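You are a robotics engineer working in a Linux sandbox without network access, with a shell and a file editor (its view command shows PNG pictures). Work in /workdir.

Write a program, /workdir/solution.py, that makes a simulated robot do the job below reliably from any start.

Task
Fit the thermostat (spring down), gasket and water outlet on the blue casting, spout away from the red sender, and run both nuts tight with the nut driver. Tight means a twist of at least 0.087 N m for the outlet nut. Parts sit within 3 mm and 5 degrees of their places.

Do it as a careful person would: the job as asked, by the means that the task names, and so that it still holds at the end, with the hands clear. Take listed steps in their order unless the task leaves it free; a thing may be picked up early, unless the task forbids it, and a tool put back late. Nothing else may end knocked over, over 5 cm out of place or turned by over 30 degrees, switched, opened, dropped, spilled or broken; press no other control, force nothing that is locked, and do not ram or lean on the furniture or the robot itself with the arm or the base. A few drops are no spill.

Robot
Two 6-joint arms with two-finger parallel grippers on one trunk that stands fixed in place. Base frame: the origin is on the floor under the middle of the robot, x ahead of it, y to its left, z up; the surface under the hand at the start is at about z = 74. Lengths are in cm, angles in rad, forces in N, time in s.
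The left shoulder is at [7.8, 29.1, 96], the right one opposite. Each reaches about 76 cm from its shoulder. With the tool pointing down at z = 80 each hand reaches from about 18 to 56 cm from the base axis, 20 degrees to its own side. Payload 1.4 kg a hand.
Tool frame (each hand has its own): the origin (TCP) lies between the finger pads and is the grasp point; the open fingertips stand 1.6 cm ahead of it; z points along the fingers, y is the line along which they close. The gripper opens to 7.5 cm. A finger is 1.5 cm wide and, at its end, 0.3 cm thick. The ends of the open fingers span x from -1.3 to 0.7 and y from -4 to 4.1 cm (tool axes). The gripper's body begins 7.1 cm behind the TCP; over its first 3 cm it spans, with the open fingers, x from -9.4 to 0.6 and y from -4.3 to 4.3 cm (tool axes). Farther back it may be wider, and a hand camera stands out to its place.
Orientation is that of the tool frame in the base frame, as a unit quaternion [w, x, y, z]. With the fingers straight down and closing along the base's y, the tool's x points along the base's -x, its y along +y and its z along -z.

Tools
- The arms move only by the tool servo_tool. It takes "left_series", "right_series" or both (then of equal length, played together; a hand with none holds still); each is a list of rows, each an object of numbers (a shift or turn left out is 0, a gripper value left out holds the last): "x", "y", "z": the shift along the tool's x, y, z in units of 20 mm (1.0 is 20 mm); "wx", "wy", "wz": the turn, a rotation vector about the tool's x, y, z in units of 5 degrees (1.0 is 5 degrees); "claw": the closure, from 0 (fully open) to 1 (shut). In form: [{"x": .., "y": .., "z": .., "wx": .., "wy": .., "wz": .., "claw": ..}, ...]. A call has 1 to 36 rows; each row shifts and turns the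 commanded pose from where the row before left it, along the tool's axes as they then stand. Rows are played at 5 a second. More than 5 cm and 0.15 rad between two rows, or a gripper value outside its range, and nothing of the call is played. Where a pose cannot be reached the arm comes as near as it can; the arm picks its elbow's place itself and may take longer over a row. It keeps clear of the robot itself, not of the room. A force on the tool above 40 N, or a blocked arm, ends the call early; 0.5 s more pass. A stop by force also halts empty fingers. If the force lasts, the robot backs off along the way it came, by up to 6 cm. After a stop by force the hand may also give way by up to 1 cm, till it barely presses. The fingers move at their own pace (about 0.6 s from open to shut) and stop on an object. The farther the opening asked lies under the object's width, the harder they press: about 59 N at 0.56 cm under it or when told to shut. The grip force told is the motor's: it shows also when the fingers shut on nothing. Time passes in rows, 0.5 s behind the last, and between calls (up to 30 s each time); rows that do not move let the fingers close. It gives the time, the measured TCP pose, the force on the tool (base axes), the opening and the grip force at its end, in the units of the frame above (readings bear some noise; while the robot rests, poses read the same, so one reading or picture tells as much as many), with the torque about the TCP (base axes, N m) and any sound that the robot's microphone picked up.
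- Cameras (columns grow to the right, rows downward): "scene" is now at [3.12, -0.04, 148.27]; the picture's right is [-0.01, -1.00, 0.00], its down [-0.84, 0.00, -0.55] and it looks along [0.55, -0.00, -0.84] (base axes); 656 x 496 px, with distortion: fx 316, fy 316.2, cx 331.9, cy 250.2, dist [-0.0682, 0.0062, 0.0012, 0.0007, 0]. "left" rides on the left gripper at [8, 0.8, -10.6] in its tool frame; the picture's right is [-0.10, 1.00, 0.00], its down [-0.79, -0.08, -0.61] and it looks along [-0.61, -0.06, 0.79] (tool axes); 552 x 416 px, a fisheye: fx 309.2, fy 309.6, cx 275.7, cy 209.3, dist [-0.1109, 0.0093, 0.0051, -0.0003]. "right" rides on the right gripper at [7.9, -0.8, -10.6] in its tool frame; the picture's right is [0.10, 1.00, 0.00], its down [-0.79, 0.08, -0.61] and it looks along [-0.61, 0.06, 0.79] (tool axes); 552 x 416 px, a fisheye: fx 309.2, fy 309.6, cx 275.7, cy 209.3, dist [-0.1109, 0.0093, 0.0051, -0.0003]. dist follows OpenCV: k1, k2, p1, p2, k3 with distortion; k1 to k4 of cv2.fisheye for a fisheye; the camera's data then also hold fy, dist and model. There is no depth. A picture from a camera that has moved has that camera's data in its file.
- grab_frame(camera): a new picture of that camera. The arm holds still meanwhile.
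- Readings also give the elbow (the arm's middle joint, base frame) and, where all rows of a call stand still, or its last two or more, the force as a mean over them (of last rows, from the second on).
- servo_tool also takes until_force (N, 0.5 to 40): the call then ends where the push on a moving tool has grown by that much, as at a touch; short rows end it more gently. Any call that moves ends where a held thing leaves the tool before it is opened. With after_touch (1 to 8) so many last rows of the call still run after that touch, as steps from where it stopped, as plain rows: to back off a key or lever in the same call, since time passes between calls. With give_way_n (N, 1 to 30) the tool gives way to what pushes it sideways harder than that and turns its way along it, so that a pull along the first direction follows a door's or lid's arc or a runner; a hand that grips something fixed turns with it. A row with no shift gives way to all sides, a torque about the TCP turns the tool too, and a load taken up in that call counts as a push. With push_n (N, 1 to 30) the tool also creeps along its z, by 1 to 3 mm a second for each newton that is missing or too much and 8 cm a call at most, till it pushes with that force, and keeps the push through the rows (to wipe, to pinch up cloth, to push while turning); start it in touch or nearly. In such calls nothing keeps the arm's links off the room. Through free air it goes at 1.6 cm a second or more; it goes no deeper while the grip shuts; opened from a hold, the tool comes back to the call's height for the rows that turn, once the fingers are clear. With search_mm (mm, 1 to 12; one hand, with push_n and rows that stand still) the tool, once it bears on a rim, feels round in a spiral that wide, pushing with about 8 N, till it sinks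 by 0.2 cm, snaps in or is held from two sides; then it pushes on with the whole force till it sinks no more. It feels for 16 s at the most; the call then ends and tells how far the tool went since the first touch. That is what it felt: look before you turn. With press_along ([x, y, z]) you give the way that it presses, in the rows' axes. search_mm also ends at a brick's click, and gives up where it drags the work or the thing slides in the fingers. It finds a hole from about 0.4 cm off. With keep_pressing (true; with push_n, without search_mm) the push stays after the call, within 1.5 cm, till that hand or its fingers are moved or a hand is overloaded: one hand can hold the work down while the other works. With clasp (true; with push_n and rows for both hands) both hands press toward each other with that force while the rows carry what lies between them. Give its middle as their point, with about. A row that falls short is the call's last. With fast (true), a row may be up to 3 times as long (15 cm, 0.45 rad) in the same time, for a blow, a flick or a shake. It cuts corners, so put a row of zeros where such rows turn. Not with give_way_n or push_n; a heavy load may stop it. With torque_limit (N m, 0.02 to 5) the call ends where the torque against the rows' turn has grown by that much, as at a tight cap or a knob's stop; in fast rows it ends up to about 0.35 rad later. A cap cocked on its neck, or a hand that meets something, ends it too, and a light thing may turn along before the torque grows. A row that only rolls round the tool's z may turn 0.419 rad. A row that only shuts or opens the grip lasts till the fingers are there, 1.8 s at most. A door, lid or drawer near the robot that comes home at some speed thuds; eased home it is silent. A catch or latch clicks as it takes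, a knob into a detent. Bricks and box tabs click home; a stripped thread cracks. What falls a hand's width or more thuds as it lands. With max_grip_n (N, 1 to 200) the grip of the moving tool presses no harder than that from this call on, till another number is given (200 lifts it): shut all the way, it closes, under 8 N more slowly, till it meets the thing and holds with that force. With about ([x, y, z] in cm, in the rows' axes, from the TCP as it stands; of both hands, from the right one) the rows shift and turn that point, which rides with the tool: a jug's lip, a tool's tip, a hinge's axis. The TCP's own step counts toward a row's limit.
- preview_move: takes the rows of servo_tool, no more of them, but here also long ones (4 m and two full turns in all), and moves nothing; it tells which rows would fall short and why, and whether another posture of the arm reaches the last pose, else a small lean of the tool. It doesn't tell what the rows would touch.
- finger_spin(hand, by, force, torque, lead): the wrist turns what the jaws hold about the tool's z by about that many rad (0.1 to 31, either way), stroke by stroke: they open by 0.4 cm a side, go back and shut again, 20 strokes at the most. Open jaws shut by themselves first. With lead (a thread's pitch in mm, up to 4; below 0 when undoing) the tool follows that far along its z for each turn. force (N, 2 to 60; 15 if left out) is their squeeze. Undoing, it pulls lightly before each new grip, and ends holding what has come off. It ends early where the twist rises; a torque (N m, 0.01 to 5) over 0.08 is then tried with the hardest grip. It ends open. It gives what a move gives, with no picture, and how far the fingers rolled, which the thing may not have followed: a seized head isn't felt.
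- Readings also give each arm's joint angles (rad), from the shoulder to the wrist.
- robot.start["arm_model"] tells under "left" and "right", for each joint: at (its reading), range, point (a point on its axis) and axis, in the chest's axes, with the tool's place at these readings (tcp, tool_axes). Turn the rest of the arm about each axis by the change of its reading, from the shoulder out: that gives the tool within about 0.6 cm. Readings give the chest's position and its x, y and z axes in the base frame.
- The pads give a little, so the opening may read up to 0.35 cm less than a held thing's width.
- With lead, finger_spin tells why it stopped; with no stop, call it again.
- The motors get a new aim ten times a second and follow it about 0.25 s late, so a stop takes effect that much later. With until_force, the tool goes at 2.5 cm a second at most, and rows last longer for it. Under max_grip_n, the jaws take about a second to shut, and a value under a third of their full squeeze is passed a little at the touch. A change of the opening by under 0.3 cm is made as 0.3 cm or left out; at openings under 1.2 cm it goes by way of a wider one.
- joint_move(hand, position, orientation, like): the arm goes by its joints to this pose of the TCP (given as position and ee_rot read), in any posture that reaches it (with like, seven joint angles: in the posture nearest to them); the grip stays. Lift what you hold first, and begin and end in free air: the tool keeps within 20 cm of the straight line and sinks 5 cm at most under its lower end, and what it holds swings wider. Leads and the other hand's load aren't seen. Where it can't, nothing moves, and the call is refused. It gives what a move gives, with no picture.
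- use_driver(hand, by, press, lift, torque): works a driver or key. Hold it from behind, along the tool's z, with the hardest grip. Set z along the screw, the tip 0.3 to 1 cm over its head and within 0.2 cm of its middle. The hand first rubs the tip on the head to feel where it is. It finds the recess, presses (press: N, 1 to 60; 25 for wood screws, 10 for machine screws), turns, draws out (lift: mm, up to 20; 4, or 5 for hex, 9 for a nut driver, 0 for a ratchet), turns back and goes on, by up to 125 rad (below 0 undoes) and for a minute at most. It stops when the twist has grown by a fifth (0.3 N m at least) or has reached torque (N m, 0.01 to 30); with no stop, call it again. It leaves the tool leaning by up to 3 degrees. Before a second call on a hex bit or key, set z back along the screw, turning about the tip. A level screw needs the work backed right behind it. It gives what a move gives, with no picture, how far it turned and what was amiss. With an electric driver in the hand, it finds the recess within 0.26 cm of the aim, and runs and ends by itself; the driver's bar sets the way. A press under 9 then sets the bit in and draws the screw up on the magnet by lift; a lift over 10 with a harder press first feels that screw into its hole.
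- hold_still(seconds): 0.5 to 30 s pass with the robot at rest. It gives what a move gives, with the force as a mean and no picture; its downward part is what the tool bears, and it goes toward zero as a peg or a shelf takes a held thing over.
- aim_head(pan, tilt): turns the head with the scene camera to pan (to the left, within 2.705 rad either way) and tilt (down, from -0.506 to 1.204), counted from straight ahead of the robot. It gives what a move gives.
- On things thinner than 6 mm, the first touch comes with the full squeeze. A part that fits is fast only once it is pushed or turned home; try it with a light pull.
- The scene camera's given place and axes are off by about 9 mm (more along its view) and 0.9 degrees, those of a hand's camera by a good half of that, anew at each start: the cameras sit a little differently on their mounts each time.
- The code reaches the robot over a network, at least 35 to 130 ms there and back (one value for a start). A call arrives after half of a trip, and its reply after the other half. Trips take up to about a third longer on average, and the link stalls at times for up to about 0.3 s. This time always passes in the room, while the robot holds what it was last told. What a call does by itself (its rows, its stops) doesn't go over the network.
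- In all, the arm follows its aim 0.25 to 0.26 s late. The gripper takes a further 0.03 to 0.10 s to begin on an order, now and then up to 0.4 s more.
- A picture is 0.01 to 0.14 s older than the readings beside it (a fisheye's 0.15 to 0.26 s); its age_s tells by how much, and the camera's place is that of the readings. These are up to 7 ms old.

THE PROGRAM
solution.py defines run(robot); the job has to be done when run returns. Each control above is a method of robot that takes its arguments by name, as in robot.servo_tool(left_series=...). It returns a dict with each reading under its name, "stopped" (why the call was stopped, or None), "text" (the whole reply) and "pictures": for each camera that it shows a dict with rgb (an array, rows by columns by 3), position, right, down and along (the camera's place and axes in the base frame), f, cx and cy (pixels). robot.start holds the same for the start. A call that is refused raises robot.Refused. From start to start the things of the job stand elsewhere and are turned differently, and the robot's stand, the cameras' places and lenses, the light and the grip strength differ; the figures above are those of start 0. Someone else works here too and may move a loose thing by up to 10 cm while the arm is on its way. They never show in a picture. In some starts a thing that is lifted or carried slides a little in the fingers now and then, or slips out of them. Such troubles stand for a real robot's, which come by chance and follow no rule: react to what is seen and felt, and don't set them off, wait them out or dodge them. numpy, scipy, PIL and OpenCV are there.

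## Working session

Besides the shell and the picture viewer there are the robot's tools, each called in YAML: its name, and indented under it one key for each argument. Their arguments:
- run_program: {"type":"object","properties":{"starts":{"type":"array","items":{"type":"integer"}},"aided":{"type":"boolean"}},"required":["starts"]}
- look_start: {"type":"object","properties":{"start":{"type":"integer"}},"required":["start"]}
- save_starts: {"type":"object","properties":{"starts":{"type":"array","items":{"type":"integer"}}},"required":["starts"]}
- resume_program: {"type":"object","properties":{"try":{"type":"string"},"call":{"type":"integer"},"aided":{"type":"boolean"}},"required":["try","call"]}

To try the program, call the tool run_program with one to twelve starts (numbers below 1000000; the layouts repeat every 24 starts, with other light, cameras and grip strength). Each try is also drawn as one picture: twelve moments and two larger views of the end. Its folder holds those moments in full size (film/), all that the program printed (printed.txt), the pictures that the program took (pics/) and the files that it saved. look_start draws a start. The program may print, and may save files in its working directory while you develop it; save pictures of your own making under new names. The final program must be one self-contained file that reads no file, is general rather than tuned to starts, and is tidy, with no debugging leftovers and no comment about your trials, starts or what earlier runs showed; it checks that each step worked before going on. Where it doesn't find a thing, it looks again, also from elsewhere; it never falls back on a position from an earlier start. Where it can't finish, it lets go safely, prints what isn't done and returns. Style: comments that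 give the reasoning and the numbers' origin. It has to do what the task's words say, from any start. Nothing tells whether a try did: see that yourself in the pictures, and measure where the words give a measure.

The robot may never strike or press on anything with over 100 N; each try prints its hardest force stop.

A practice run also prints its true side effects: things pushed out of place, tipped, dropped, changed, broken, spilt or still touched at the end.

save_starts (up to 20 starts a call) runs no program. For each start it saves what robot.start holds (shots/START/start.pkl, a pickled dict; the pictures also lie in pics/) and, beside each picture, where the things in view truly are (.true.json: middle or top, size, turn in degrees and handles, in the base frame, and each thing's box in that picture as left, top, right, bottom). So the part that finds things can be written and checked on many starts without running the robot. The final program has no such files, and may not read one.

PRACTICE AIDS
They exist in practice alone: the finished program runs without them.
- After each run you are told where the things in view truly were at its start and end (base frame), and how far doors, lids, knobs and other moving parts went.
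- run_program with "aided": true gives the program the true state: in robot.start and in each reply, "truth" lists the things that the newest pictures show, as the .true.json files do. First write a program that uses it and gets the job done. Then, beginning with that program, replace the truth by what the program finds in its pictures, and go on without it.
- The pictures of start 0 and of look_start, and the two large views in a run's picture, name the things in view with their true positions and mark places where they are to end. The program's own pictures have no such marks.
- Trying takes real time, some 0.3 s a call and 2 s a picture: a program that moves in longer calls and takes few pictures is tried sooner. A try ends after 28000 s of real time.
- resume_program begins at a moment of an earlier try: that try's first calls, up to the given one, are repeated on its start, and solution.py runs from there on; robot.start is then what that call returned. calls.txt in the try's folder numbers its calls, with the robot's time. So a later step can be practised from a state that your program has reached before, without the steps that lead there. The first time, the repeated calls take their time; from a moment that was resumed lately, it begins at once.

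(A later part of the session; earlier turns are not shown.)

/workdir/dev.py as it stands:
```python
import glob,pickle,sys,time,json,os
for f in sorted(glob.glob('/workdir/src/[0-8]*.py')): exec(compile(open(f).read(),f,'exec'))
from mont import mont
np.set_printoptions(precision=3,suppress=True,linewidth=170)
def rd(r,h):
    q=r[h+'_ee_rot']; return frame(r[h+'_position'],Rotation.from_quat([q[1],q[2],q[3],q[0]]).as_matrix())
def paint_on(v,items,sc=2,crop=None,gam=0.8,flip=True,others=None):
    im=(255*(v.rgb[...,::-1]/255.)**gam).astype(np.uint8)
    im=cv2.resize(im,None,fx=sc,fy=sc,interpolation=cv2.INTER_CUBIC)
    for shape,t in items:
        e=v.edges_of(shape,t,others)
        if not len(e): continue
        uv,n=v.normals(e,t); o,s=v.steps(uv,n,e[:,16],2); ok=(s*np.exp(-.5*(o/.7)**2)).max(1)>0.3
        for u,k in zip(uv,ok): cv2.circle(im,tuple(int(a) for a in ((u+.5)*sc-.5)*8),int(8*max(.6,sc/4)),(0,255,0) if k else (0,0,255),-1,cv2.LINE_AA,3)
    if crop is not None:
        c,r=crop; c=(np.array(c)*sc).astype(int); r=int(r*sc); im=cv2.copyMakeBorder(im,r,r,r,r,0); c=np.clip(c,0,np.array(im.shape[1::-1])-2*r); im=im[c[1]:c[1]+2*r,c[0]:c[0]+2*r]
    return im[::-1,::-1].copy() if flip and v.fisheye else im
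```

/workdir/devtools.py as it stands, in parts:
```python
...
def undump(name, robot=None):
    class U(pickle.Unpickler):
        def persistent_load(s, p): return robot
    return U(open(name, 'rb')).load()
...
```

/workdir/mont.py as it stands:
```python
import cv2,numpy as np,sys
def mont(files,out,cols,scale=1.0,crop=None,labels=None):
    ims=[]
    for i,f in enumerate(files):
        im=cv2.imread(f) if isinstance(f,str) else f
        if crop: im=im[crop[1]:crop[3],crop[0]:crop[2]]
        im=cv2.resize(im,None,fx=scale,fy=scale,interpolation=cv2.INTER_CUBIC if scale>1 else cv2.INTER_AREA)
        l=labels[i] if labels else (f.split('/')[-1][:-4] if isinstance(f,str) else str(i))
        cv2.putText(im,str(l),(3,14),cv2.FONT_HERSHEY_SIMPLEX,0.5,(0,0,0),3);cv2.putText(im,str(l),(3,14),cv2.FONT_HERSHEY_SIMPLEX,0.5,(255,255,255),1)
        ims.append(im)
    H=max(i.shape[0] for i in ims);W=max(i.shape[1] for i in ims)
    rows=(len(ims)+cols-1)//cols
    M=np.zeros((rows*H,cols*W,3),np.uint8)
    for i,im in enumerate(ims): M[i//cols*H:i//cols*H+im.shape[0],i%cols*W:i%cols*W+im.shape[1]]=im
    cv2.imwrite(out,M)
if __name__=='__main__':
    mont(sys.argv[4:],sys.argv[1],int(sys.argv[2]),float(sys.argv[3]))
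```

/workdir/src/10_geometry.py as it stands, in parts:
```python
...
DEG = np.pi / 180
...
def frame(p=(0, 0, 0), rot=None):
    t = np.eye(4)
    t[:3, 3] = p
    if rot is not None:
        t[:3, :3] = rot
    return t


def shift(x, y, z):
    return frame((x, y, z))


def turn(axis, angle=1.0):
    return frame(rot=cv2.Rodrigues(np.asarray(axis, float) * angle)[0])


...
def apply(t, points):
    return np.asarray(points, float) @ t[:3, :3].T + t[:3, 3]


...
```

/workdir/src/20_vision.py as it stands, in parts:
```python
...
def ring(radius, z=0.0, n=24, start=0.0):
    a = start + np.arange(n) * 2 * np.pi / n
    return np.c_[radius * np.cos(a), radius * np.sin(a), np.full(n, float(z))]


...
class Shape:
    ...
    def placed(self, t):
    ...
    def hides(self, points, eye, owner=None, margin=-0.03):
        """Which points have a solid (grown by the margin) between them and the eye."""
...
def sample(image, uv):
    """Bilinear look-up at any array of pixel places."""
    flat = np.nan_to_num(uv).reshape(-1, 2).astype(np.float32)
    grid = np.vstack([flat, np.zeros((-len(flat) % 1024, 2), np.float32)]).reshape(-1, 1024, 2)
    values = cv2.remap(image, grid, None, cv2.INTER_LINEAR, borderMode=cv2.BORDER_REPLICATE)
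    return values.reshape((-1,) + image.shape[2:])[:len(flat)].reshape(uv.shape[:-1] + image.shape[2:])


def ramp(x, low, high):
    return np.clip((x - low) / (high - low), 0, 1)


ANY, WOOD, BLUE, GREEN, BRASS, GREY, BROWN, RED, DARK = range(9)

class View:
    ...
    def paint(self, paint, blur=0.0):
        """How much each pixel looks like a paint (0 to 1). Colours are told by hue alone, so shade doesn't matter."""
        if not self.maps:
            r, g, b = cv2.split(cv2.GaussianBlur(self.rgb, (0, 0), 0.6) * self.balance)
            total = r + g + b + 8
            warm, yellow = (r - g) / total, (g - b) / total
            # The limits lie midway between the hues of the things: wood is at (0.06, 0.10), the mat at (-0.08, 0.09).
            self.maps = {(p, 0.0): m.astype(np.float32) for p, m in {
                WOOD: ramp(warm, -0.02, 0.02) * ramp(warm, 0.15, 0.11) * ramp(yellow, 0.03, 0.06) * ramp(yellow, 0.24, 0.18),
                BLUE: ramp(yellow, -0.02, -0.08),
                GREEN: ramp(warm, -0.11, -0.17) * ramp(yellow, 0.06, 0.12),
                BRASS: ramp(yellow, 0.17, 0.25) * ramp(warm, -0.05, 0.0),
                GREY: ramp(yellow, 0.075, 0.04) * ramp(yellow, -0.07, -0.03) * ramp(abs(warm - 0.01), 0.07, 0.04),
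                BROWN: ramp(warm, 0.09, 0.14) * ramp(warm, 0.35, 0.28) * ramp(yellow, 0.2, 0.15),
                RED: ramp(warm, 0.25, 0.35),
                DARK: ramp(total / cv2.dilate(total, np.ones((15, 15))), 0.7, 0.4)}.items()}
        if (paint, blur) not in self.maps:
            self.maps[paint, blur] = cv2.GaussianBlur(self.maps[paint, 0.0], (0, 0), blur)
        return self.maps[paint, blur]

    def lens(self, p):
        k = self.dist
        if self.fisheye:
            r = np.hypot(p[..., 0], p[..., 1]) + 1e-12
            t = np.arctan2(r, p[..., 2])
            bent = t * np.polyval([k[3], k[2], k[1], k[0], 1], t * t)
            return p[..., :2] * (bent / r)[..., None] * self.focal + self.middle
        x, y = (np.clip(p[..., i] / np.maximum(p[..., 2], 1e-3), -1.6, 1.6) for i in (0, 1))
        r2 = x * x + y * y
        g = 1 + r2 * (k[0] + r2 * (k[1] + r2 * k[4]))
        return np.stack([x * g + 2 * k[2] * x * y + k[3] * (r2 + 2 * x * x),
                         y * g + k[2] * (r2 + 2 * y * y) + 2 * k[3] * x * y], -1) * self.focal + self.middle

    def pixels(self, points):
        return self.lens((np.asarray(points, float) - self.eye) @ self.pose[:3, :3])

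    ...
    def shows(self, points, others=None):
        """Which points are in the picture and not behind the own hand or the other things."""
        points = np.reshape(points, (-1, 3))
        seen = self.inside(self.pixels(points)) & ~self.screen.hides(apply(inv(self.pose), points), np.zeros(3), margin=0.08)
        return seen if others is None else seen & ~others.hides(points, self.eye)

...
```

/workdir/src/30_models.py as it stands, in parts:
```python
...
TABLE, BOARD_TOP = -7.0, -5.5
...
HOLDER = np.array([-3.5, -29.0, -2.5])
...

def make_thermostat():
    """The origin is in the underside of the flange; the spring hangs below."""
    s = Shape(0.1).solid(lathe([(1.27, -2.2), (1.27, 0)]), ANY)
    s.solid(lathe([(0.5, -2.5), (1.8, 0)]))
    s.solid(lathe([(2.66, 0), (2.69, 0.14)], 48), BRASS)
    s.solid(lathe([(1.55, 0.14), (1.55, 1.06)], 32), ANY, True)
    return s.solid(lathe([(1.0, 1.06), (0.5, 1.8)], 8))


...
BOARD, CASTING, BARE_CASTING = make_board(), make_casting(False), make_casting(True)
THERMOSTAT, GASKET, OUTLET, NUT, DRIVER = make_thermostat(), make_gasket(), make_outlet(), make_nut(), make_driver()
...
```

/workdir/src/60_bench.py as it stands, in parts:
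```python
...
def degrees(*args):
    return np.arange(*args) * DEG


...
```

```bash
cd /workdir; for d in runs/023_*; do echo $d; cat $d/printed.txt; done
```

```text
runs/023_start0
board 0.48294777 0.8566688192595068 [ 0.66 -0.51  0.41] [-0.09 -0.51 -0.77]
  [6] look left 0.82 1019 [ 7.51 -5.86  1.05]
  [8] look left 0.82 758 [ 1.63 -1.22  1.04]
  [10] look left 0.79 902 [-1.26 -0.08 -2.06]
Traceback (most recent call last):
  File "solution.py", line 1178, in run
    b.go(h,tool_pose(p,hd*DEG,ln*DEG)); vs.append(see(b,h)); tr.append(robot.truth)
    ~~~~^^^^^^^^^^^^^^^^^^^^^^^^^^^^^^
  File "solution.py", line 1014, in go
    self.travel(hand, target, opening)
    ~~~~~~~~~~~^^^^^^^^^^^^^^^^^^^^^^^
  File "solution.py", line 999, in travel
    raise Failed(f'a pose is out of the {hand.side} arm\'s reach')
<run_path>.Failed: a pose is out of the right arm's reach
runs/023_start1
board 0.49359247 0.8053981642342176 [ 0.63 -0.55 -0.24] [-0.35  0.32 -0.29]
  [6] look left 0.83 1013 [ 8.35 -2.87 -0.29]
  [8] look left 0.83 725 [ 1.36 -1.03  0.51]
  [10] look left 0.81 917 [-1.35  0.04 -0.76]
  [13] look right 0.87 839 [ 10.3  -16.08  -1.4 ]
  [15] look right 0.84 791 [ 0.59  1.82 -0.98]
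  [17] look right 0.83 864 [-1.53 -0.44  0.35]
runs/023_start10
board 0.47742832 0.8074205470890844 [-0.78  0.74  0.9 ] [ 0.45  0.64 -1.15]
  [6] look left 0.82 973 [-4.85 11.42  1.11]
  [8] look left 0.82 759 [ 2.57 -0.72  0.2 ]
  [10] look left 0.79 923 [-0.54 -0.42 -0.85]
  [13] look right 0.83 832 [-5.41  2.43 -1.03]
  [15] look right 0.82 707 [-2.87 -0.28  0.81]
  [17] look right 0.84 863 [ 0.12 -1.35  0.92]
runs/023_start11
board 0.45606273 0.7153097156389466 [-0.75  0.33  0.16] [0.49 0.64 0.37]
  [6] look left 0.81 907 [-0.42 14.08 -3.16]
  [8] look left 0.81 747 [-0.2  -0.51  0.99]
  [10] look left 0.78 898 [-2.3  -0.36 -0.21]
  [13] look right 0.78 904 [-5.06  6.6   2.45]
  [15] look right 0.79 730 [-0.37 -0.19 -0.53]
  [17] look right 0.79 824 [-0.7  -1.23  0.29]
runs/023_start2
board 0.44112906 0.7525157293708048 [-0.29 -0.79 -0.81] [-0.41  0.77 -0.54]
  [6] look left 0.83 1008 [  0.58 -11.3    1.15]
  [8] look left 0.82 811 [1.02 1.41 0.46]
  [10] look left 0.80 930 [-0.73 -0.29 -1.44]
  [13] look right 0.85 925 [-2.58 -5.32 -0.08]
  [15] look right 0.83 803 [0.94 0.03 0.53]
  [17] look right 0.85 866 [-1.01 -0.58  0.46]
runs/023_start3
board 0.4241594 0.7652277327459138 [ 0.87 -0.87 -0.21] [-0.82 -0.07 -0.83]
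  [6] look left 0.76 1025 [10.75 -9.07  0.57]
  [8] look left 0.75 778 [ 2.78 -1.43  0.75]
  [10] look left 0.74 934 [-0.91  0.22 -0.85]
  [13] look right 0.87 893 [ 9.75 -9.07 -1.15]
  [15] look right 0.84 751 [-2.56  0.33  0.82]
  [17] look right 0.83 852 [ 0.22 -1.73 -0.27]
runs/023_start4
board 0.4933377 0.8229560062244604 [ 0.22 -0.18 -0.4 ] [ 0.39  0.18 -0.19]
  [6] look left 0.84 1008 [ 4.59 -0.68  0.79]
  [8] look left 0.82 772 [ 0.3   0.22 -0.45]
  [10] look left 0.81 917 [-0.17  0.03  0.22]
Traceback (most recent call last):
  File "solution.py", line 1178, in run
    b.go(h,tool_pose(p,hd*DEG,ln*DEG)); vs.append(see(b,h)); tr.append(robot.truth)
    ~~~~^^^^^^^^^^^^^^^^^^^^^^^^^^^^^^
  File "solution.py", line 1014, in go
    self.travel(hand, target, opening)
    ~~~~~~~~~~~^^^^^^^^^^^^^^^^^^^^^^^
  File "solution.py", line 999, in travel
    raise Failed(f'a pose is out of the {hand.side} arm\'s reach')
<run_path>.Failed: a pose is out of the right arm's reach
runs/023_start5
board 0.25064775 0.6790273483218677 [ 0.42  1.06 -2.04] [-0.19  0.62 -0.4 ]
  [6] look left 0.79 949 [ 6.99 15.94 -0.32]
  [8] look left 0.81 754 [ 1.65 -0.08  0.32]
  [10] look left 0.77 914 [-1.57  0.13  0.17]
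  [13] look right 0.83 917 [ 4.1  14.17 -0.59]
  [15] look right 0.81 790 [-1.64  0.08  0.82]
  [17] look right 0.83 882 [-0.77 -1.21  0.64]
runs/023_start6
board 0.47679293 0.7580792068599114 [0.22 1.69 0.05] [0.54 0.17 0.11]
  [6] look left 0.80 952 [ 2.94 12.2   1.94]
  [8] look left 0.80 706 [1.1  0.71 0.02]
  [10] look left 0.78 885 [-1.65  0.05 -0.22]
  [13] look right 0.80 875 [ 6.52  8.21 -2.01]
  [15] look right 0.79 729 [-0.07  0.11 -0.48]
  [17] look right 0.82 827 [ 0.03 -1.39  0.62]
runs/023_start7
board 0.43999296 0.7564448385281161 [-0.95 -0.72 -1.9 ] [-0.36  1.6  -0.34]
  [6] look left 0.79 1017 [-9.   -8.88 -0.01]
  [8] look left 0.77 717 [-0.54 -0.24  0.88]
  [10] look left 0.75 896 [-0.39 -0.33 -0.6 ]
  [13] look right 0.78 797 [ -8.67 -14.4   -0.75]
  [15] look right 0.77 732 [ 2.68  2.32 -0.79]
  [17] look right 0.79 827 [-0.49 -2.25  0.05]
runs/023_start8
board 0.38745114 0.7741459085945187 [-0.01 -0.35 -1.54] [-0.2  -0.26 -0.18]
  [6] look left 0.75 994 [ 3.72  3.73 -1.86]
  [8] look left 0.75 753 [-1.84 -2.2   1.32]
  [10] look left 0.74 915 [-0.95  1.13 -0.55]
  [13] look right 0.85 815 [ 6.03 -5.83 -1.63]
  [15] look right 0.85 688 [-0.14 -0.51  0.64]
  [17] look right 0.86 830 [-0.66 -0.69  0.58]
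runs/023_start9
board 0.36021674 0.7756646519105297 [ 0.2  -0.31 -2.24] [ 0.99  0.19 -1.24]
  [6] look left 0.75 997 [ 2.1  -3.16 -0.83]
  [8] look left 0.74 679 [ 4.7  -0.73  1.66]
  [10] look left 0.71 891 [-0.69  1.21 -0.61]
  [13] look right 0.81 850 [ 2.67 -0.75  0.18]
  [15] look right 0.79 733 [-1.41 -0.8  -0.25]
  [17] look right 0.79 860 [-0.3  -1.06  0.3 ]
```

```bash
cd /workdir && cat >> dev.py <<'EOF'
exec(compile(open('/workdir/devtools.py').read(),'devtools','exec'))
def true_poses(truth,origin):
    out=[]
    for t in truth:
        c=np.array(t['centre'])-origin; yaw=(t['yaw']+90)*DEG; n=t['name']
        if 'wax' in n: out.append(('thermostat',frame(c+[0,0,.7]),t['tilt']))
        elif n=='water outlet': out.append(('outlet',frame(c-[0,0,3.7])@turn(Z,yaw)@shift(-1.15,0,0),t['tilt']))
        elif n=='outlet nut': out.append(('nut',frame(c)@turn(Z,yaw),t['tilt']))
        elif 'gasket' in n: out.append(('gasket',frame(c-[0,0,.1])@turn(Z,yaw),t['tilt']))
        elif 'driver' in n: out.append(('nut driver',frame(c-[0,0,4.9])@turn(Z,yaw),t['tilt']))
    return out
def surveys(pat='runs/023_*'):
    for d in sorted(glob.glob(pat),key=lambda s:int(s.split('start')[1])):
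        if os.path.exists(d+'/survey.pkl'):
            b,vs,tr,o=undump(d+'/survey.pkl')
            for v in vs: v.rgb=v.rgb.astype(np.float32)
            th={}
            for t in tr:
                for k in t: th[k['name'],tuple(k['centre'])]=k
            yield d.split('start')[1],b,vs,true_poses(th.values(),o)
EOF
cat > t19.py <<'EOF'
from dev import *
G=np.stack(np.meshgrid(np.arange(-7,19.),np.arange(-32,33.,2),[BOARD_TOP]),-1).reshape(-1,3)
M=np.stack(np.meshgrid(np.arange(-20,-11.),np.arange(-32,33.,2),[TABLE]),-1).reshape(-1,3)
def ch(c): t=c.sum(-1)+8; return np.stack([(c[...,0]-c[...,1])/t,(c[...,1]-c[...,2])/t],-1)
for n,b,vs,tp in surveys():
    for k in (0,1,4):
        v=vs[k]; sc=BOARD+CASTING; rgb=cv2.GaussianBlur(v.rgb,(0,0),.6)
        p=G[v.shows(G,sc)]; w=sample(rgb,v.pixels(p)); m=np.median(w/w.sum(1,keepdims=True),0); gain=np.array([.407,.347,.246])/m
        s=f'{n:>2} {k} wood {ch(np.median(w,0))} {np.median(w.mean(1)):.0f} '
        def st(c): c=ch(c*gain); return '%s'%(np.percentile(c,[10,50,90],axis=0).T*100).round().astype(int).tolist()
        s+='w'+st(w); p=M[v.shows(M,sc)]; s+=' mat'+st(sample(rgb,v.pixels(p)))
        for name,t,tilt in tp:
            if name=='outlet':
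                p=apply(t,np.vstack([ring(r,.7) for r in(3,3.3)]+[ring(r,2) for r in(1,1.5,2)])); p=p[v.shows(p,sc)]
                if len(p)>20: s+=' out'+st(sample(rgb,v.pixels(p)))
            if name=='thermostat' and tilt==0:
                p=apply(t,ring(2.3,.14)); p=p[v.shows(p,sc)]
                if len(p)>20: s+=' th'+st(sample(rgb,v.pixels(p)))
        print(s.replace(', ',','))
EOF
python t19.py
```

```text
 1 0 wood [0.07 0.09] 166 w[[4,6,7],[9,10,11]] mat[[-6,-4,-2],[9,9,11]] out[[2,2,3],[3,4,5]]
 1 1 wood [0.08 0.1 ] 150 w[[3,6,9],[8,10,13]] mat[[-5,-4,-2],[8,9,11]] out[[1,2,3],[3,4,5]]
 1 4 wood [0.06 0.09] 166 w[[1,6,8],[7,10,12]] mat[[-5,-4,-2],[8,9,12]] out[[3,4,5],[5,6,7]]
 2 0 wood [0.04 0.09] 192 w[[3,6,7],[9,10,11]] mat[[-5,-4,-2],[9,9,10]] th[[11,13,13],[19,24,24]] out[[2,2,3],[3,4,5]]
 2 1 wood [0.06 0.08] 164 w[[4,6,10],[9,10,13]] mat[[-5,-4,-2],[8,9,10]] th[[9,11,14],[21,23,26]]
 2 4 wood [0.06 0.1 ] 143 w[[4,6,9],[8,10,12]] mat[[-6,-4,-2],[8,9,13]] th[[14,14,15],[26,28,28]] out[[1,2,2],[2,3,4]]
 3 0 wood [0.03 0.06] 206 w[[3,6,8],[8,10,11]] mat[[-5,-4,-2],[9,10,11]] th[[12,14,15],[17,24,25]] out[[3,4,5],[5,5,7]]
 3 1 wood [0.03 0.07] 200 w[[3,6,11],[8,10,12]] mat[[-4,-3,-2],[8,9,10]] th[[14,15,16],[23,27,27]]
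 3 4 wood [0.04 0.07] 196 w[[1,6,9],[6,10,12]] mat[[-5,-4,-2],[8,9,12]] th[[3,13,13],[5,24,24]] out[[2,2,3],[4,5,6]]
 5 0 wood [0.02 0.07] 210 w[[4,6,8],[8,10,11]] mat[[-5,-3,-2],[9,10,10]] th[[11,13,14],[19,24,25]] out[[3,3,4],[5,5,5]]
 5 1 wood [0.04 0.07] 174 w[[3,6,10],[8,10,12]] mat[[-4,-3,-2],[8,9,10]] th[[7,10,14],[21,22,26]] out[[2,3,4],[4,4,5]]
 5 4 wood [0.06 0.08] 163 w[[3,6,9],[8,10,12]] mat[[-5,-3,-2],[9,9,13]] th[[12,14,15],[22,27,28]] out[[2,3,5],[5,5,7]]
 6 0 wood [0.04 0.07] 165 w[[4,6,7],[9,10,11]] mat[[-6,-4,-3],[8,9,10]] th[[10,15,15],[14,24,25]] out[[2,2,2],[4,4,5]]
 6 1 wood [0.07 0.08] 174 w[[3,6,10],[9,10,12]] mat[[-4,-3,-2],[8,9,10]] th[[11,16,17],[13,27,28]]
 6 4 wood [0.05 0.06] 164 w[[3,6,9],[7,10,12]] mat[[-6,-4,-3],[8,9,11]] th[[4,14,15],[6,24,25]] out[[1,2,2],[4,4,4]]
 7 0 wood [0.06 0.08] 165 w[[4,6,8],[9,10,12]] mat[[-5,-4,-3],[8,9,10]] th[[10,14,15],[15,23,24]] out[[1,2,3],[3,4,5]]
 7 1 wood [0.07 0.09] 154 w[[-1,6,9],[8,10,12]] mat[[-6,-4,-3],[7,8,9]] th[[6,14,15],[8,25,27]]
 7 4 wood [0.04 0.08] 189 w[[4,6,9],[8,10,12]] mat[[-5,-4,-2],[8,9,11]] out[[2,2,3],[3,4,4]]
 8 0 wood [0.05 0.08] 202 w[[2,6,9],[8,10,11]] mat[[-3,-2,0],[9,10,11]] th[[12,16,16],[18,24,25]] out[[4,5,6],[5,5,7]]
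 8 1 wood [0.06 0.08] 190 w[[2,6,10],[6,10,13]] mat[[-4,-3,-1],[8,9,10]] th[[15,15,16],[26,27,27]] out[[4,5,6],[5,6,8]]
 8 4 wood [0.06 0.09] 184 w[[0,6,9],[6,10,12]] mat[[-5,-3,-1],[9,10,13]] th[[5,10,14],[8,22,25]] out[[1,3,5],[4,4,6]]
 9 0 wood [0.06 0.08] 165 w[[4,6,7],[9,10,11]] mat[[-6,-4,-3],[8,9,10]] th[[11,13,14],[19,25,25]] out[[2,2,3],[4,5,5]]
 9 1 wood [0.03 0.08] 140 w[[4,6,9],[9,10,12]] mat[[-6,-4,-3],[8,9,10]] th[[13,14,14],[25,26,27]]
 9 4 wood [0.04 0.09] 175 w[[1,6,9],[8,10,12]] mat[[-6,-4,-3],[8,9,13]] th[[9,14,14],[15,27,28]] out[[2,2,2],[4,4,5]]
10 0 wood [0.05 0.08] 184 w[[2,6,7],[9,10,11]] mat[[-5,-4,-3],[8,9,10]] th[[9,14,15],[13,24,25]] out[[2,2,3],[4,4,5]]
10 1 wood [0.05 0.08] 176 w[[4,6,9],[9,10,12]] mat[[-5,-4,-3],[8,9,9]] th[[9,16,19],[12,27,28]]
10 4 wood [0.07 0.09] 162 w[[2,6,9],[7,10,12]] mat[[-5,-4,-3],[8,9,13]] th[[5,14,15],[6,24,26]] out[[1,2,2],[3,4,4]]
11 0 wood [0.06 0.08] 172 w[[4,6,7],[9,10,11]] mat[[-5,-4,-3],[8,9,11]] th[[9,12,12],[16,23,23]] out[[2,2,3],[4,4,5]]
11 1 wood [0.05 0.09] 142 w[[5,6,9],[9,10,12]] mat[[-6,-5,-3],[8,8,10]] th[[5,13,13],[9,25,26]]
11 4 wood [0.04 0.06] 157 w[[4,6,9],[8,10,12]] mat[[-5,-4,-2],[9,10,11]] th[[13,14,15],[26,27,27]] out[[2,2,3],[4,4,5]]
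```

```bash
cd /workdir && python - <<'EOF'
p='src/20_vision.py'; s=open(p).read()
s=s.replace("WOOD: ramp(warm, -0.02, 0.02)","WOOD: ramp(warm, -0.01, 0.03)")
s=s.replace("            # The limits lie midway between the hues of the things: wood is at (0.06, 0.10), the mat at (-0.08, 0.09).\n",
"            # The limits lie midway between the hues of the things: wood is at (0.06, 0.10), the mat at (-0.04, 0.09),\n            # the outlet at (0.02, 0.04) and brass at (0.14, 0.25).\n")
s=s.replace("BRASS: ramp(yellow, 0.17, 0.25) * ramp(warm, -0.05, 0.0)","BRASS: ramp(yellow, 0.145, 0.21) * ramp(warm, 0.0, 0.05)")
s=s.replace("GREY: ramp(yellow, 0.075, 0.04) * ramp(yellow, -0.07, -0.03) * ramp(abs(warm - 0.01), 0.07, 0.04)","GREY: ramp(yellow, 0.082, 0.058) * ramp(yellow, -0.04, 0.0) * ramp(abs(warm - 0.025), 0.06, 0.035)")
s=s.replace("GREEN: ramp(warm, -0.11, -0.17) * ramp(yellow, 0.06, 0.12)","GREEN: ramp(warm, -0.07, -0.12) * ramp(yellow, 0.06, 0.12)")
s=s.replace('''    def lens(self, p):''','''    def whiten(self, wood):
        """Take out the camera's colour cast, given points that show bare wood."""
        colours = sample(self.rgb, self.pixels(wood[self.shows(wood)])) + 1
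        colours = colours[colours[:, 0] > 1.15 * colours[:, 2]]
        if len(colours) > 40:
            self.balance = np.float32([0.407, 0.347, 0.246] / np.median(colours / colours.sum(1, keepdims=True), axis=0))
            self.maps = {}

    def lens(self, p):''')
open(p,'w').write(s)
EOF
cat > t20.py <<'EOF'
from dev import *
G=np.stack(np.meshgrid(np.arange(-7,19.),np.arange(-32,33.,1),[BOARD_TOP]),-1).reshape(-1,3)
ims=[]
for n,b,vs,tp in surveys():
    if n not in sys.argv[1:]: continue
    for k in (0,1,4,6):
        v=vs[k]; v.whiten(G[~(BOARD+CASTING).hides(G+.05*Z,v.eye)])
        im=v.rgb[...,::-1]*.5
        for p,c in((BRASS,(0,255,255)),(GREY,(255,0,255)),(GREEN,(0,255,0))): m=v.paint(p)[...,None]; im=im*(1-m)+m*np.array(c)
        im=im.astype(np.uint8)
        ims.append(im[::-1,::-1] if k else cv2.resize(im[140:348,200:476],None,fx=2,fy=2))
mont(ims,'v/a.png',4)
EOF
python t20.py 3 8 5 && python -c "
import cv2;i=cv2.imread('/workdir/v/a.png');print(i.shape);cv2.imwrite('/workdir/v/a.png',cv2.resize(i,None,fx=.8,fy=.8,interpolation=cv2.INTER_AREA))"
```

```text
(1248, 2208, 3)
```

View /workdir/v/a.png

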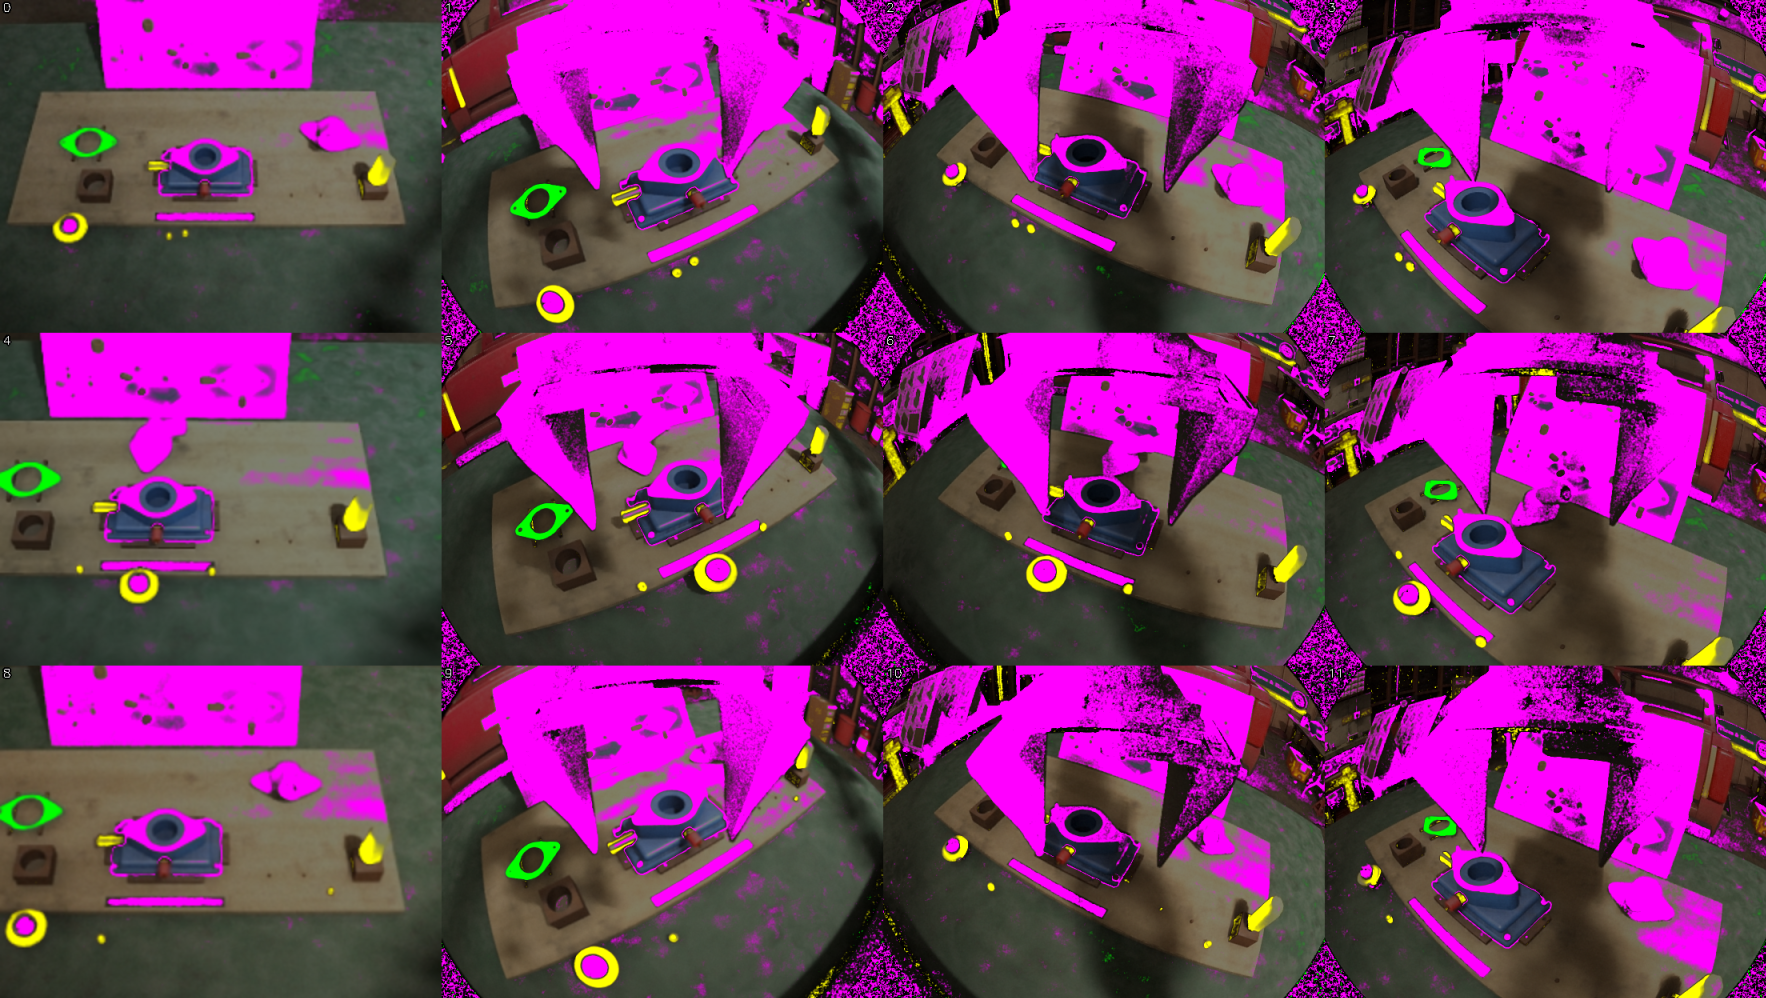

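```bash
cd /workdir && cat > t21.py <<'EOF'
from dev import *
G=np.stack(np.meshgrid(np.arange(-7,19.,.5),np.arange(-32,33.,.5),[BOARD_TOP]),-1).reshape(-1,3)
import itertools
D=[]
for n,b,vs,tp in surveys():
    for k in (0,1,4,6):
        v=vs[k]; sc=BOARD+CASTING+DRIVER.placed(frame(HOLDER-3*Z))+GASKET.placed(shift(6.5,22,-4.7))+OUTLET.placed([t for a,t,_ in tp if a=='outlet'][0]); rgb=cv2.GaussianBlur(v.rgb,(0,0),.8)
        p=G[v.shows(G+.05*Z,sc)]; w=sample(rgb,v.pixels(p)); D.append((n,k,w))
def f(w,c,p): return w/(1-(w/c)**p)**(1/p)
for c,p in [(1e4,1),(400,1),(330,1),(290,1),(270,2),(260,2),(256,2),(300,2),(260,3),(256,3),(256,4),(256,6)]:
    R=[]
    for n,k,w in D:
        l=f(w,c,p); l=l/np.median(l/l.sum(1,keepdims=True),0)*[.407,.347,.246]; t=l.sum(1)+8; ye=(l[:,1]-l[:,2])/t; wa=(l[:,0]-l[:,1])/t; g=w[:,1]
        R.append([[np.median(x[(g>=a)&(g<a+25)]) if ((g>=a)&(g<a+25)).sum()>20 else np.nan for a in range(25,250,25)] for x in(ye,wa)])
    print(c,p,(np.nanmedian(R,0)*1000).round().astype(int).tolist())
EOF
python t21.py 2>/dev/null
```

```text
10000.0 1 [[123, 121, 118, 110, 108, 102, 98, 95, 90], [89, 92, 90, 77, 68, 63, 58, 49, 32]]
400 1 [[99, 96, 99, 94, 97, 98, 101, 108, 109], [67, 64, 67, 61, 58, 62, 65, 60, 20]]
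330 1 [[89, 85, 91, 89, 95, 97, 106, 117, 128], [53, 52, 56, 54, 55, 63, 73, 77, 32]]
290 1 [[80, 69, 75, 80, 85, 94, 105, 128, 155], [40, 35, 42, 44, 48, 64, 91, 108, 64]]
270 2 [[101, 96, 93, 91, 91, 93, 100, 113, 135], [60, 49, 52, 47, 49, 57, 73, 101, 86]]
260 2 [[99, 93, 92, 89, 91, 93, 102, 114, 137], [57, 44, 48, 44, 44, 56, 81, 132, 177]]
256 2 [[98, 92, 91, 88, 92, 93, 103, 115, 126], [56, 40, 43, 40, 39, 51, 83, 156, 318]]
300 2 [[107, 101, 99, 94, 95, 95, 98, 106, 115], [68, 62, 61, 55, 53, 59, 66, 71, 42]]
260 3 [[110, 104, 100, 93, 92, 91, 95, 104, 124], [68, 56, 56, 49, 47, 52, 67, 102, 124]]
256 3 [[109, 103, 100, 93, 91, 91, 96, 105, 119], [67, 53, 54, 46, 45, 51, 68, 118, 212]]
256 4 [[115, 106, 105, 96, 93, 91, 92, 98, 112], [74, 62, 59, 51, 46, 49, 63, 94, 155]]
256 6 [[122, 113, 110, 103, 99, 95, 93, 94, 102], [82, 73, 70, 59, 51, 51, 58, 69, 106]]
```

```bash
cd /workdir && python - <<'EOF'
p='src/20_vision.py'; s=open(p).read()
s=s.replace("r, g, b = cv2.split(cv2.GaussianBlur(self.rgb, (0, 0), 0.6) * self.balance)","r, g, b = cv2.split(unbleached(cv2.GaussianBlur(self.rgb, (0, 0), 0.6)) * self.balance)")
s=s.replace("colours = sample(self.rgb, self.pixels(wood[self.shows(wood)])) + 1","colours = unbleached(sample(self.rgb, self.pixels(wood[self.shows(wood)]))) + 1")
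s=s.replace('''ANY, WOOD, BLUE''','''def unbleached(rgb):
    """The cameras wash out bright colours; with this curve the wood has one hue from shade to full light."""
    return rgb / (1 - rgb / 400)


ANY, WOOD, BLUE''')
s=s.replace("[0.407, 0.347, 0.246]","[0.44, 0.35, 0.21]")
open(p,'w').write(s)
s=open('t19.py').read()
s=s.replace("rgb=cv2.GaussianBlur(v.rgb,(0,0),.6)","rgb=unbleached(cv2.GaussianBlur(v.rgb,(0,0),.6))").replace("[.407,.347,.246]","[.44,.35,.21]")
s=s.replace("        print(s.rep","""            if name=='gasket':
                p=apply(t,ring(3,.14)); p=p[v.shows(p,sc)]
                if len(p)>20: s+=' g'+st(sample(rgb,v.pixels(p)))
        p=np.c_[np.full(40,-3.9),np.linspace(-6,6,40),np.full(40,-3.7)]; s+=' bl'+st(sample(rgb,v.pixels(p)))
        p=apply(shift(-3.5,19,-2.7),ring(2.25)); s+=' br'+st(sample(rgb,v.pixels(p)))
        if n in '2 3 8 9'.split(): print(s.rep""")
open('t19.py','w').write(s)
EOF
python t19.py
```

```text
 2 0 wood [0.09 0.14] 389 w[[3,9,10],[12,14,15]] mat[[-10,-8,-5],[9,10,12]] th[[15,19,21],[22,26,26]] g[[-29,-25,-23],[24,25,27]] out[[0,0,1],[3,4,5]] bl[[-12,-11,35],[-22,-21,-3]] br[[12,14,15],[9,10,11]]
 2 1 wood [0.12 0.12] 289 w[[6,9,10],[13,14,15]] mat[[-9,-8,-4],[10,11,12]] th[[16,18,23],[24,27,28]] g[[-24,-22,-20],[24,25,26]] bl[[-12,-12,45],[-21,-20,0]] br[[14,16,18],[10,11,13]]
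 2 4 wood [0.11 0.13] 229 w[[6,9,10],[13,14,15]] mat[[-9,-7,-5],[10,11,15]] th[[19,20,22],[28,29,29]] out[[0,1,1],[4,5,6]] bl[[-12,-10,64],[-15,-13,3]] br[[13,15,17],[10,11,12]]
 3 0 wood [0.08 0.11] 440 w[[3,9,11],[12,14,15]] mat[[-10,-8,-5],[10,11,12]] th[[15,19,21],[19,25,26]] g[[-28,-24,-22],[24,25,27]] out[[1,3,5],[4,5,7]] bl[[-12,-11,36],[-22,-21,-3]] br[[14,16,17],[10,10,11]]
 3 1 wood [0.07 0.11] 413 w[[2,9,13],[12,14,15]] mat[[-9,-7,-4],[10,11,12]] th[[20,24,25],[24,28,28]] g[[-21,-21,-18],[23,24,25]] bl[[-12,-11,45],[-24,-23,1]] br[[16,18,20],[10,11,12]]
 3 4 wood [0.1  0.12] 401 w[[-1,9,11],[8,14,17]] mat[[-10,-8,-6],[11,12,14]] th[[1,20,25],[6,26,27]] out[[0,1,3],[5,5,7]] bl[[-12,-10,62],[-20,-16,3]] br[[12,16,17],[10,11,12]]
 8 0 wood [0.12 0.13] 433 w[[1,9,13],[12,14,15]] mat[[-9,-7,-4],[10,11,13]] th[[16,21,23],[19,26,26]] g[[-28,-24,-22],[24,25,27]] out[[3,4,5],[5,5,7]] bl[[-11,-10,38],[-22,-21,-1]] br[[15,17,19],[10,11,11]]
 8 1 wood [0.13 0.12] 385 w[[0,8,14],[8,15,17]] mat[[-9,-7,-4],[11,12,13]] th[[26,29,30],[26,27,27]] g[[-24,-22,-21],[25,26,27]] out[[4,5,6],[6,8,9]] bl[[-12,-11,39],[-24,-21,0]] br[[17,19,21],[10,12,12]]
 8 4 wood [0.13 0.13] 357 w[[-1,9,11],[11,14,15]] mat[[-10,-7,-5],[11,12,14]] th[[5,19,24],[9,26,26]] out[[0,2,4],[4,5,7]] bl[[-12,-10,57],[-18,-15,3]] br[[2,15,17],[4,11,12]]
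 9 0 wood [0.11 0.12] 291 w[[7,9,10],[13,14,15]] mat[[-10,-8,-6],[10,11,12]] th[[15,19,19],[22,26,27]] g[[-28,-25,-23],[24,25,27]] out[[1,1,2],[5,6,6]] bl[[-12,-11,37],[-20,-18,-2]] br[[12,14,15],[10,11,11]]
 9 1 wood [0.05 0.11] 218 w[[5,9,12],[13,14,15]] mat[[-8,-6,-4],[10,11,12]] th[[22,22,23],[27,28,28]] g[[-22,-21,-19],[24,25,26]] bl[[-12,-11,49],[-21,-19,2]] br[[16,17,19],[10,11,12]]
 9 4 wood [0.09 0.14] 326 w[[-1,9,10],[12,14,18]] mat[[-11,-8,-6],[9,10,13]] th[[12,22,23],[17,28,28]] out[[0,0,1],[4,5,6]] bl[[-12,-10,66],[-17,-15,3]] br[[14,15,16],[9,10,11]]
```

```bash
cd /workdir && python - <<'EOF'
p='src/20_vision.py'; s=open(p).read()
a=s.index("            # The limits lie midway"); b=s.index("                RED:")
s=s[:a]+'''            # The limits lie midway between the things' (warm, yellow): wood (0.09, 0.14), mat (-0.08, 0.11),
            # outlet (0.01, 0.05), brass (0.2, 0.27), gasket (-0.23, 0.25), casting (-0.11, -0.2), blocks (0.16, 0.11).
            self.maps = {(p, 0.0): m.astype(np.float32) for p, m in {
                WOOD: ramp(warm, -0.04, 0.01) * ramp(warm, 0.19, 0.15) * ramp(yellow, 0.05, 0.09) * ramp(yellow, 0.25, 0.2),
                BLUE: ramp(yellow, -0.02, -0.08),
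                GREEN: ramp(warm, -0.11, -0.17) * ramp(yellow, 0.14, 0.2),
                BRASS: ramp(yellow, 0.175, 0.23) * ramp(warm, 0.02, 0.09),
                GREY: ramp(yellow, 0.11, 0.075) * ramp(yellow, -0.05, 0.0) * ramp(abs(warm - 0.02), 0.085, 0.05),
                BROWN: ramp(warm, 0.11, 0.14) * ramp(warm, 0.35, 0.28) * ramp(yellow, 0.18, 0.14),
'''+s[b:]
open(p,'w').write(s)
EOF
python t20.py 3 8 9 && python -c "
import cv2;i=cv2.imread('/workdir/v/a.png');cv2.imwrite('/workdir/v/a.png',cv2.resize(i,None,fx=.6,fy=.6,interpolation=cv2.INTER_AREA))"
python - <<'EOF'
import os; os.chdir('/workdir')
exec(open('dev.py').read())
def rests(shape,com):
    pts=np.vstack([s[3] for s in shape.solids]); h=ConvexHull(pts); out=[]
    for e in np.unique(h.equations.round(3),axis=0):
        d=-(e[:3]@com+e[3]); p=com+d*e[:3]
        if (h.equations[:,:3]@p+h.equations[:,3]).max()<2e-2: out.append((round(np.degrees(np.arccos(-e[2]))),round(np.degrees(np.arctan2(e[1],e[0]))),round(d,2),round(-e[3],2)))
    return out
print(sorted({(a,d,e) for a,b,d,e in rests(THERMOSTAT,np.array([0,0,-.2]))})); print(rests(OUTLET,np.array([.5,0,2.2]))); print(sorted({(a,d,e) for a,b,d,e in rests(DRIVER,np.array([0,0,5.5]))}))
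EOF
```

```text
[(0, np.float64(2.3), np.float64(2.5)), (21, np.float64(2.32), np.float64(2.51)), (58, np.float64(2.14), np.float64(2.24)), (145, np.float64(1.92), np.float64(1.75)), (145, np.float64(1.92), np.float64(1.76)), (146, np.float64(1.91), np.float64(1.75)), (180, np.float64(2.0), np.float64(1.8))]
[(148, -174, np.float64(2.45), np.float64(4.06)), (148, 174, np.float64(2.45), np.float64(4.06)), (148, -166, np.float64(2.45), np.float64(4.06)), (148, 166, np.float64(2.45), np.float64(4.06)), (148, -163, np.float64(2.45), np.float64(4.05)), (148, 163, np.float64(2.45), np.float64(4.05)), (147, -152, np.float64(2.45), np.float64(4.05)), (147, 152, np.float64(2.45), np.float64(4.05)), (147, -151, np.float64(2.45), np.float64(4.05)), (147, 151, np.float64(2.45), np.float64(4.05)), (144, -141, np.float64(2.47), np.float64(4.02)), (144, 141, np.float64(2.47), np.float64(4.02)), (144, -140, np.float64(2.47), np.float64(4.02)), (144, 140, np.float64(2.47), np.float64(4.02)), (139, -129, np.float64(2.51), np.float64(3.96)), (139, 129, np.float64(2.51), np.float64(3.96)), (139, -129, np.float64(2.5), np.float64(3.96)), (139, 129, np.float64(2.5), np.float64(3.96)), (139, -128, np.float64(2.5), np.float64(3.96)), (139, 128, np.float64(2.5), np.float64(3.96)), (0, -180, np.float64(2.2), np.float64(-0.0)), (99, -58, np.float64(4.55), np.float64(5.15)), (99, 58, np.float64(4.55), np.float64(5.15)), (69, -33, np.float64(3.85), np.float64(3.44)), (69, 33, np.float64(3.85), np.float64(3.44)), (66, -26, np.float64(3.86), np.float64(3.37)), (66, 26, np.float64(3.86), np.float64(3.37)), (64, -21, np.float64(3.87), np.float64(3.33)), (64, 21, np.float64(3.87), np.float64(3.33)), (64, -19, np.float64(3.86), np.float64(3.3)), (64, 19, np.float64(3.86), np.float64(3.3)), (62, -11, np.float64(3.86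), np.float64(3.26)), (62, 11, np.float64(3.86), np.float64(3.26)), (62, -7, np.float64(3.87), np.float64(3.26)), (62, 7, np.float64(3.87), np.float64(3.26)), (61, -4, np.float64(3.86), np.float64(3.24)), (61, 4, np.float64(3.86), np.float64(3.24)), (118, 0, np.float64(6.44), np.float64(7.92))]
[(0, np.float64(5.5), np.float64(-0.0)), (90, np.float64(1.48), np.float64(1.48)), (180, np.float64(4.3), np.float64(9.8))]
```

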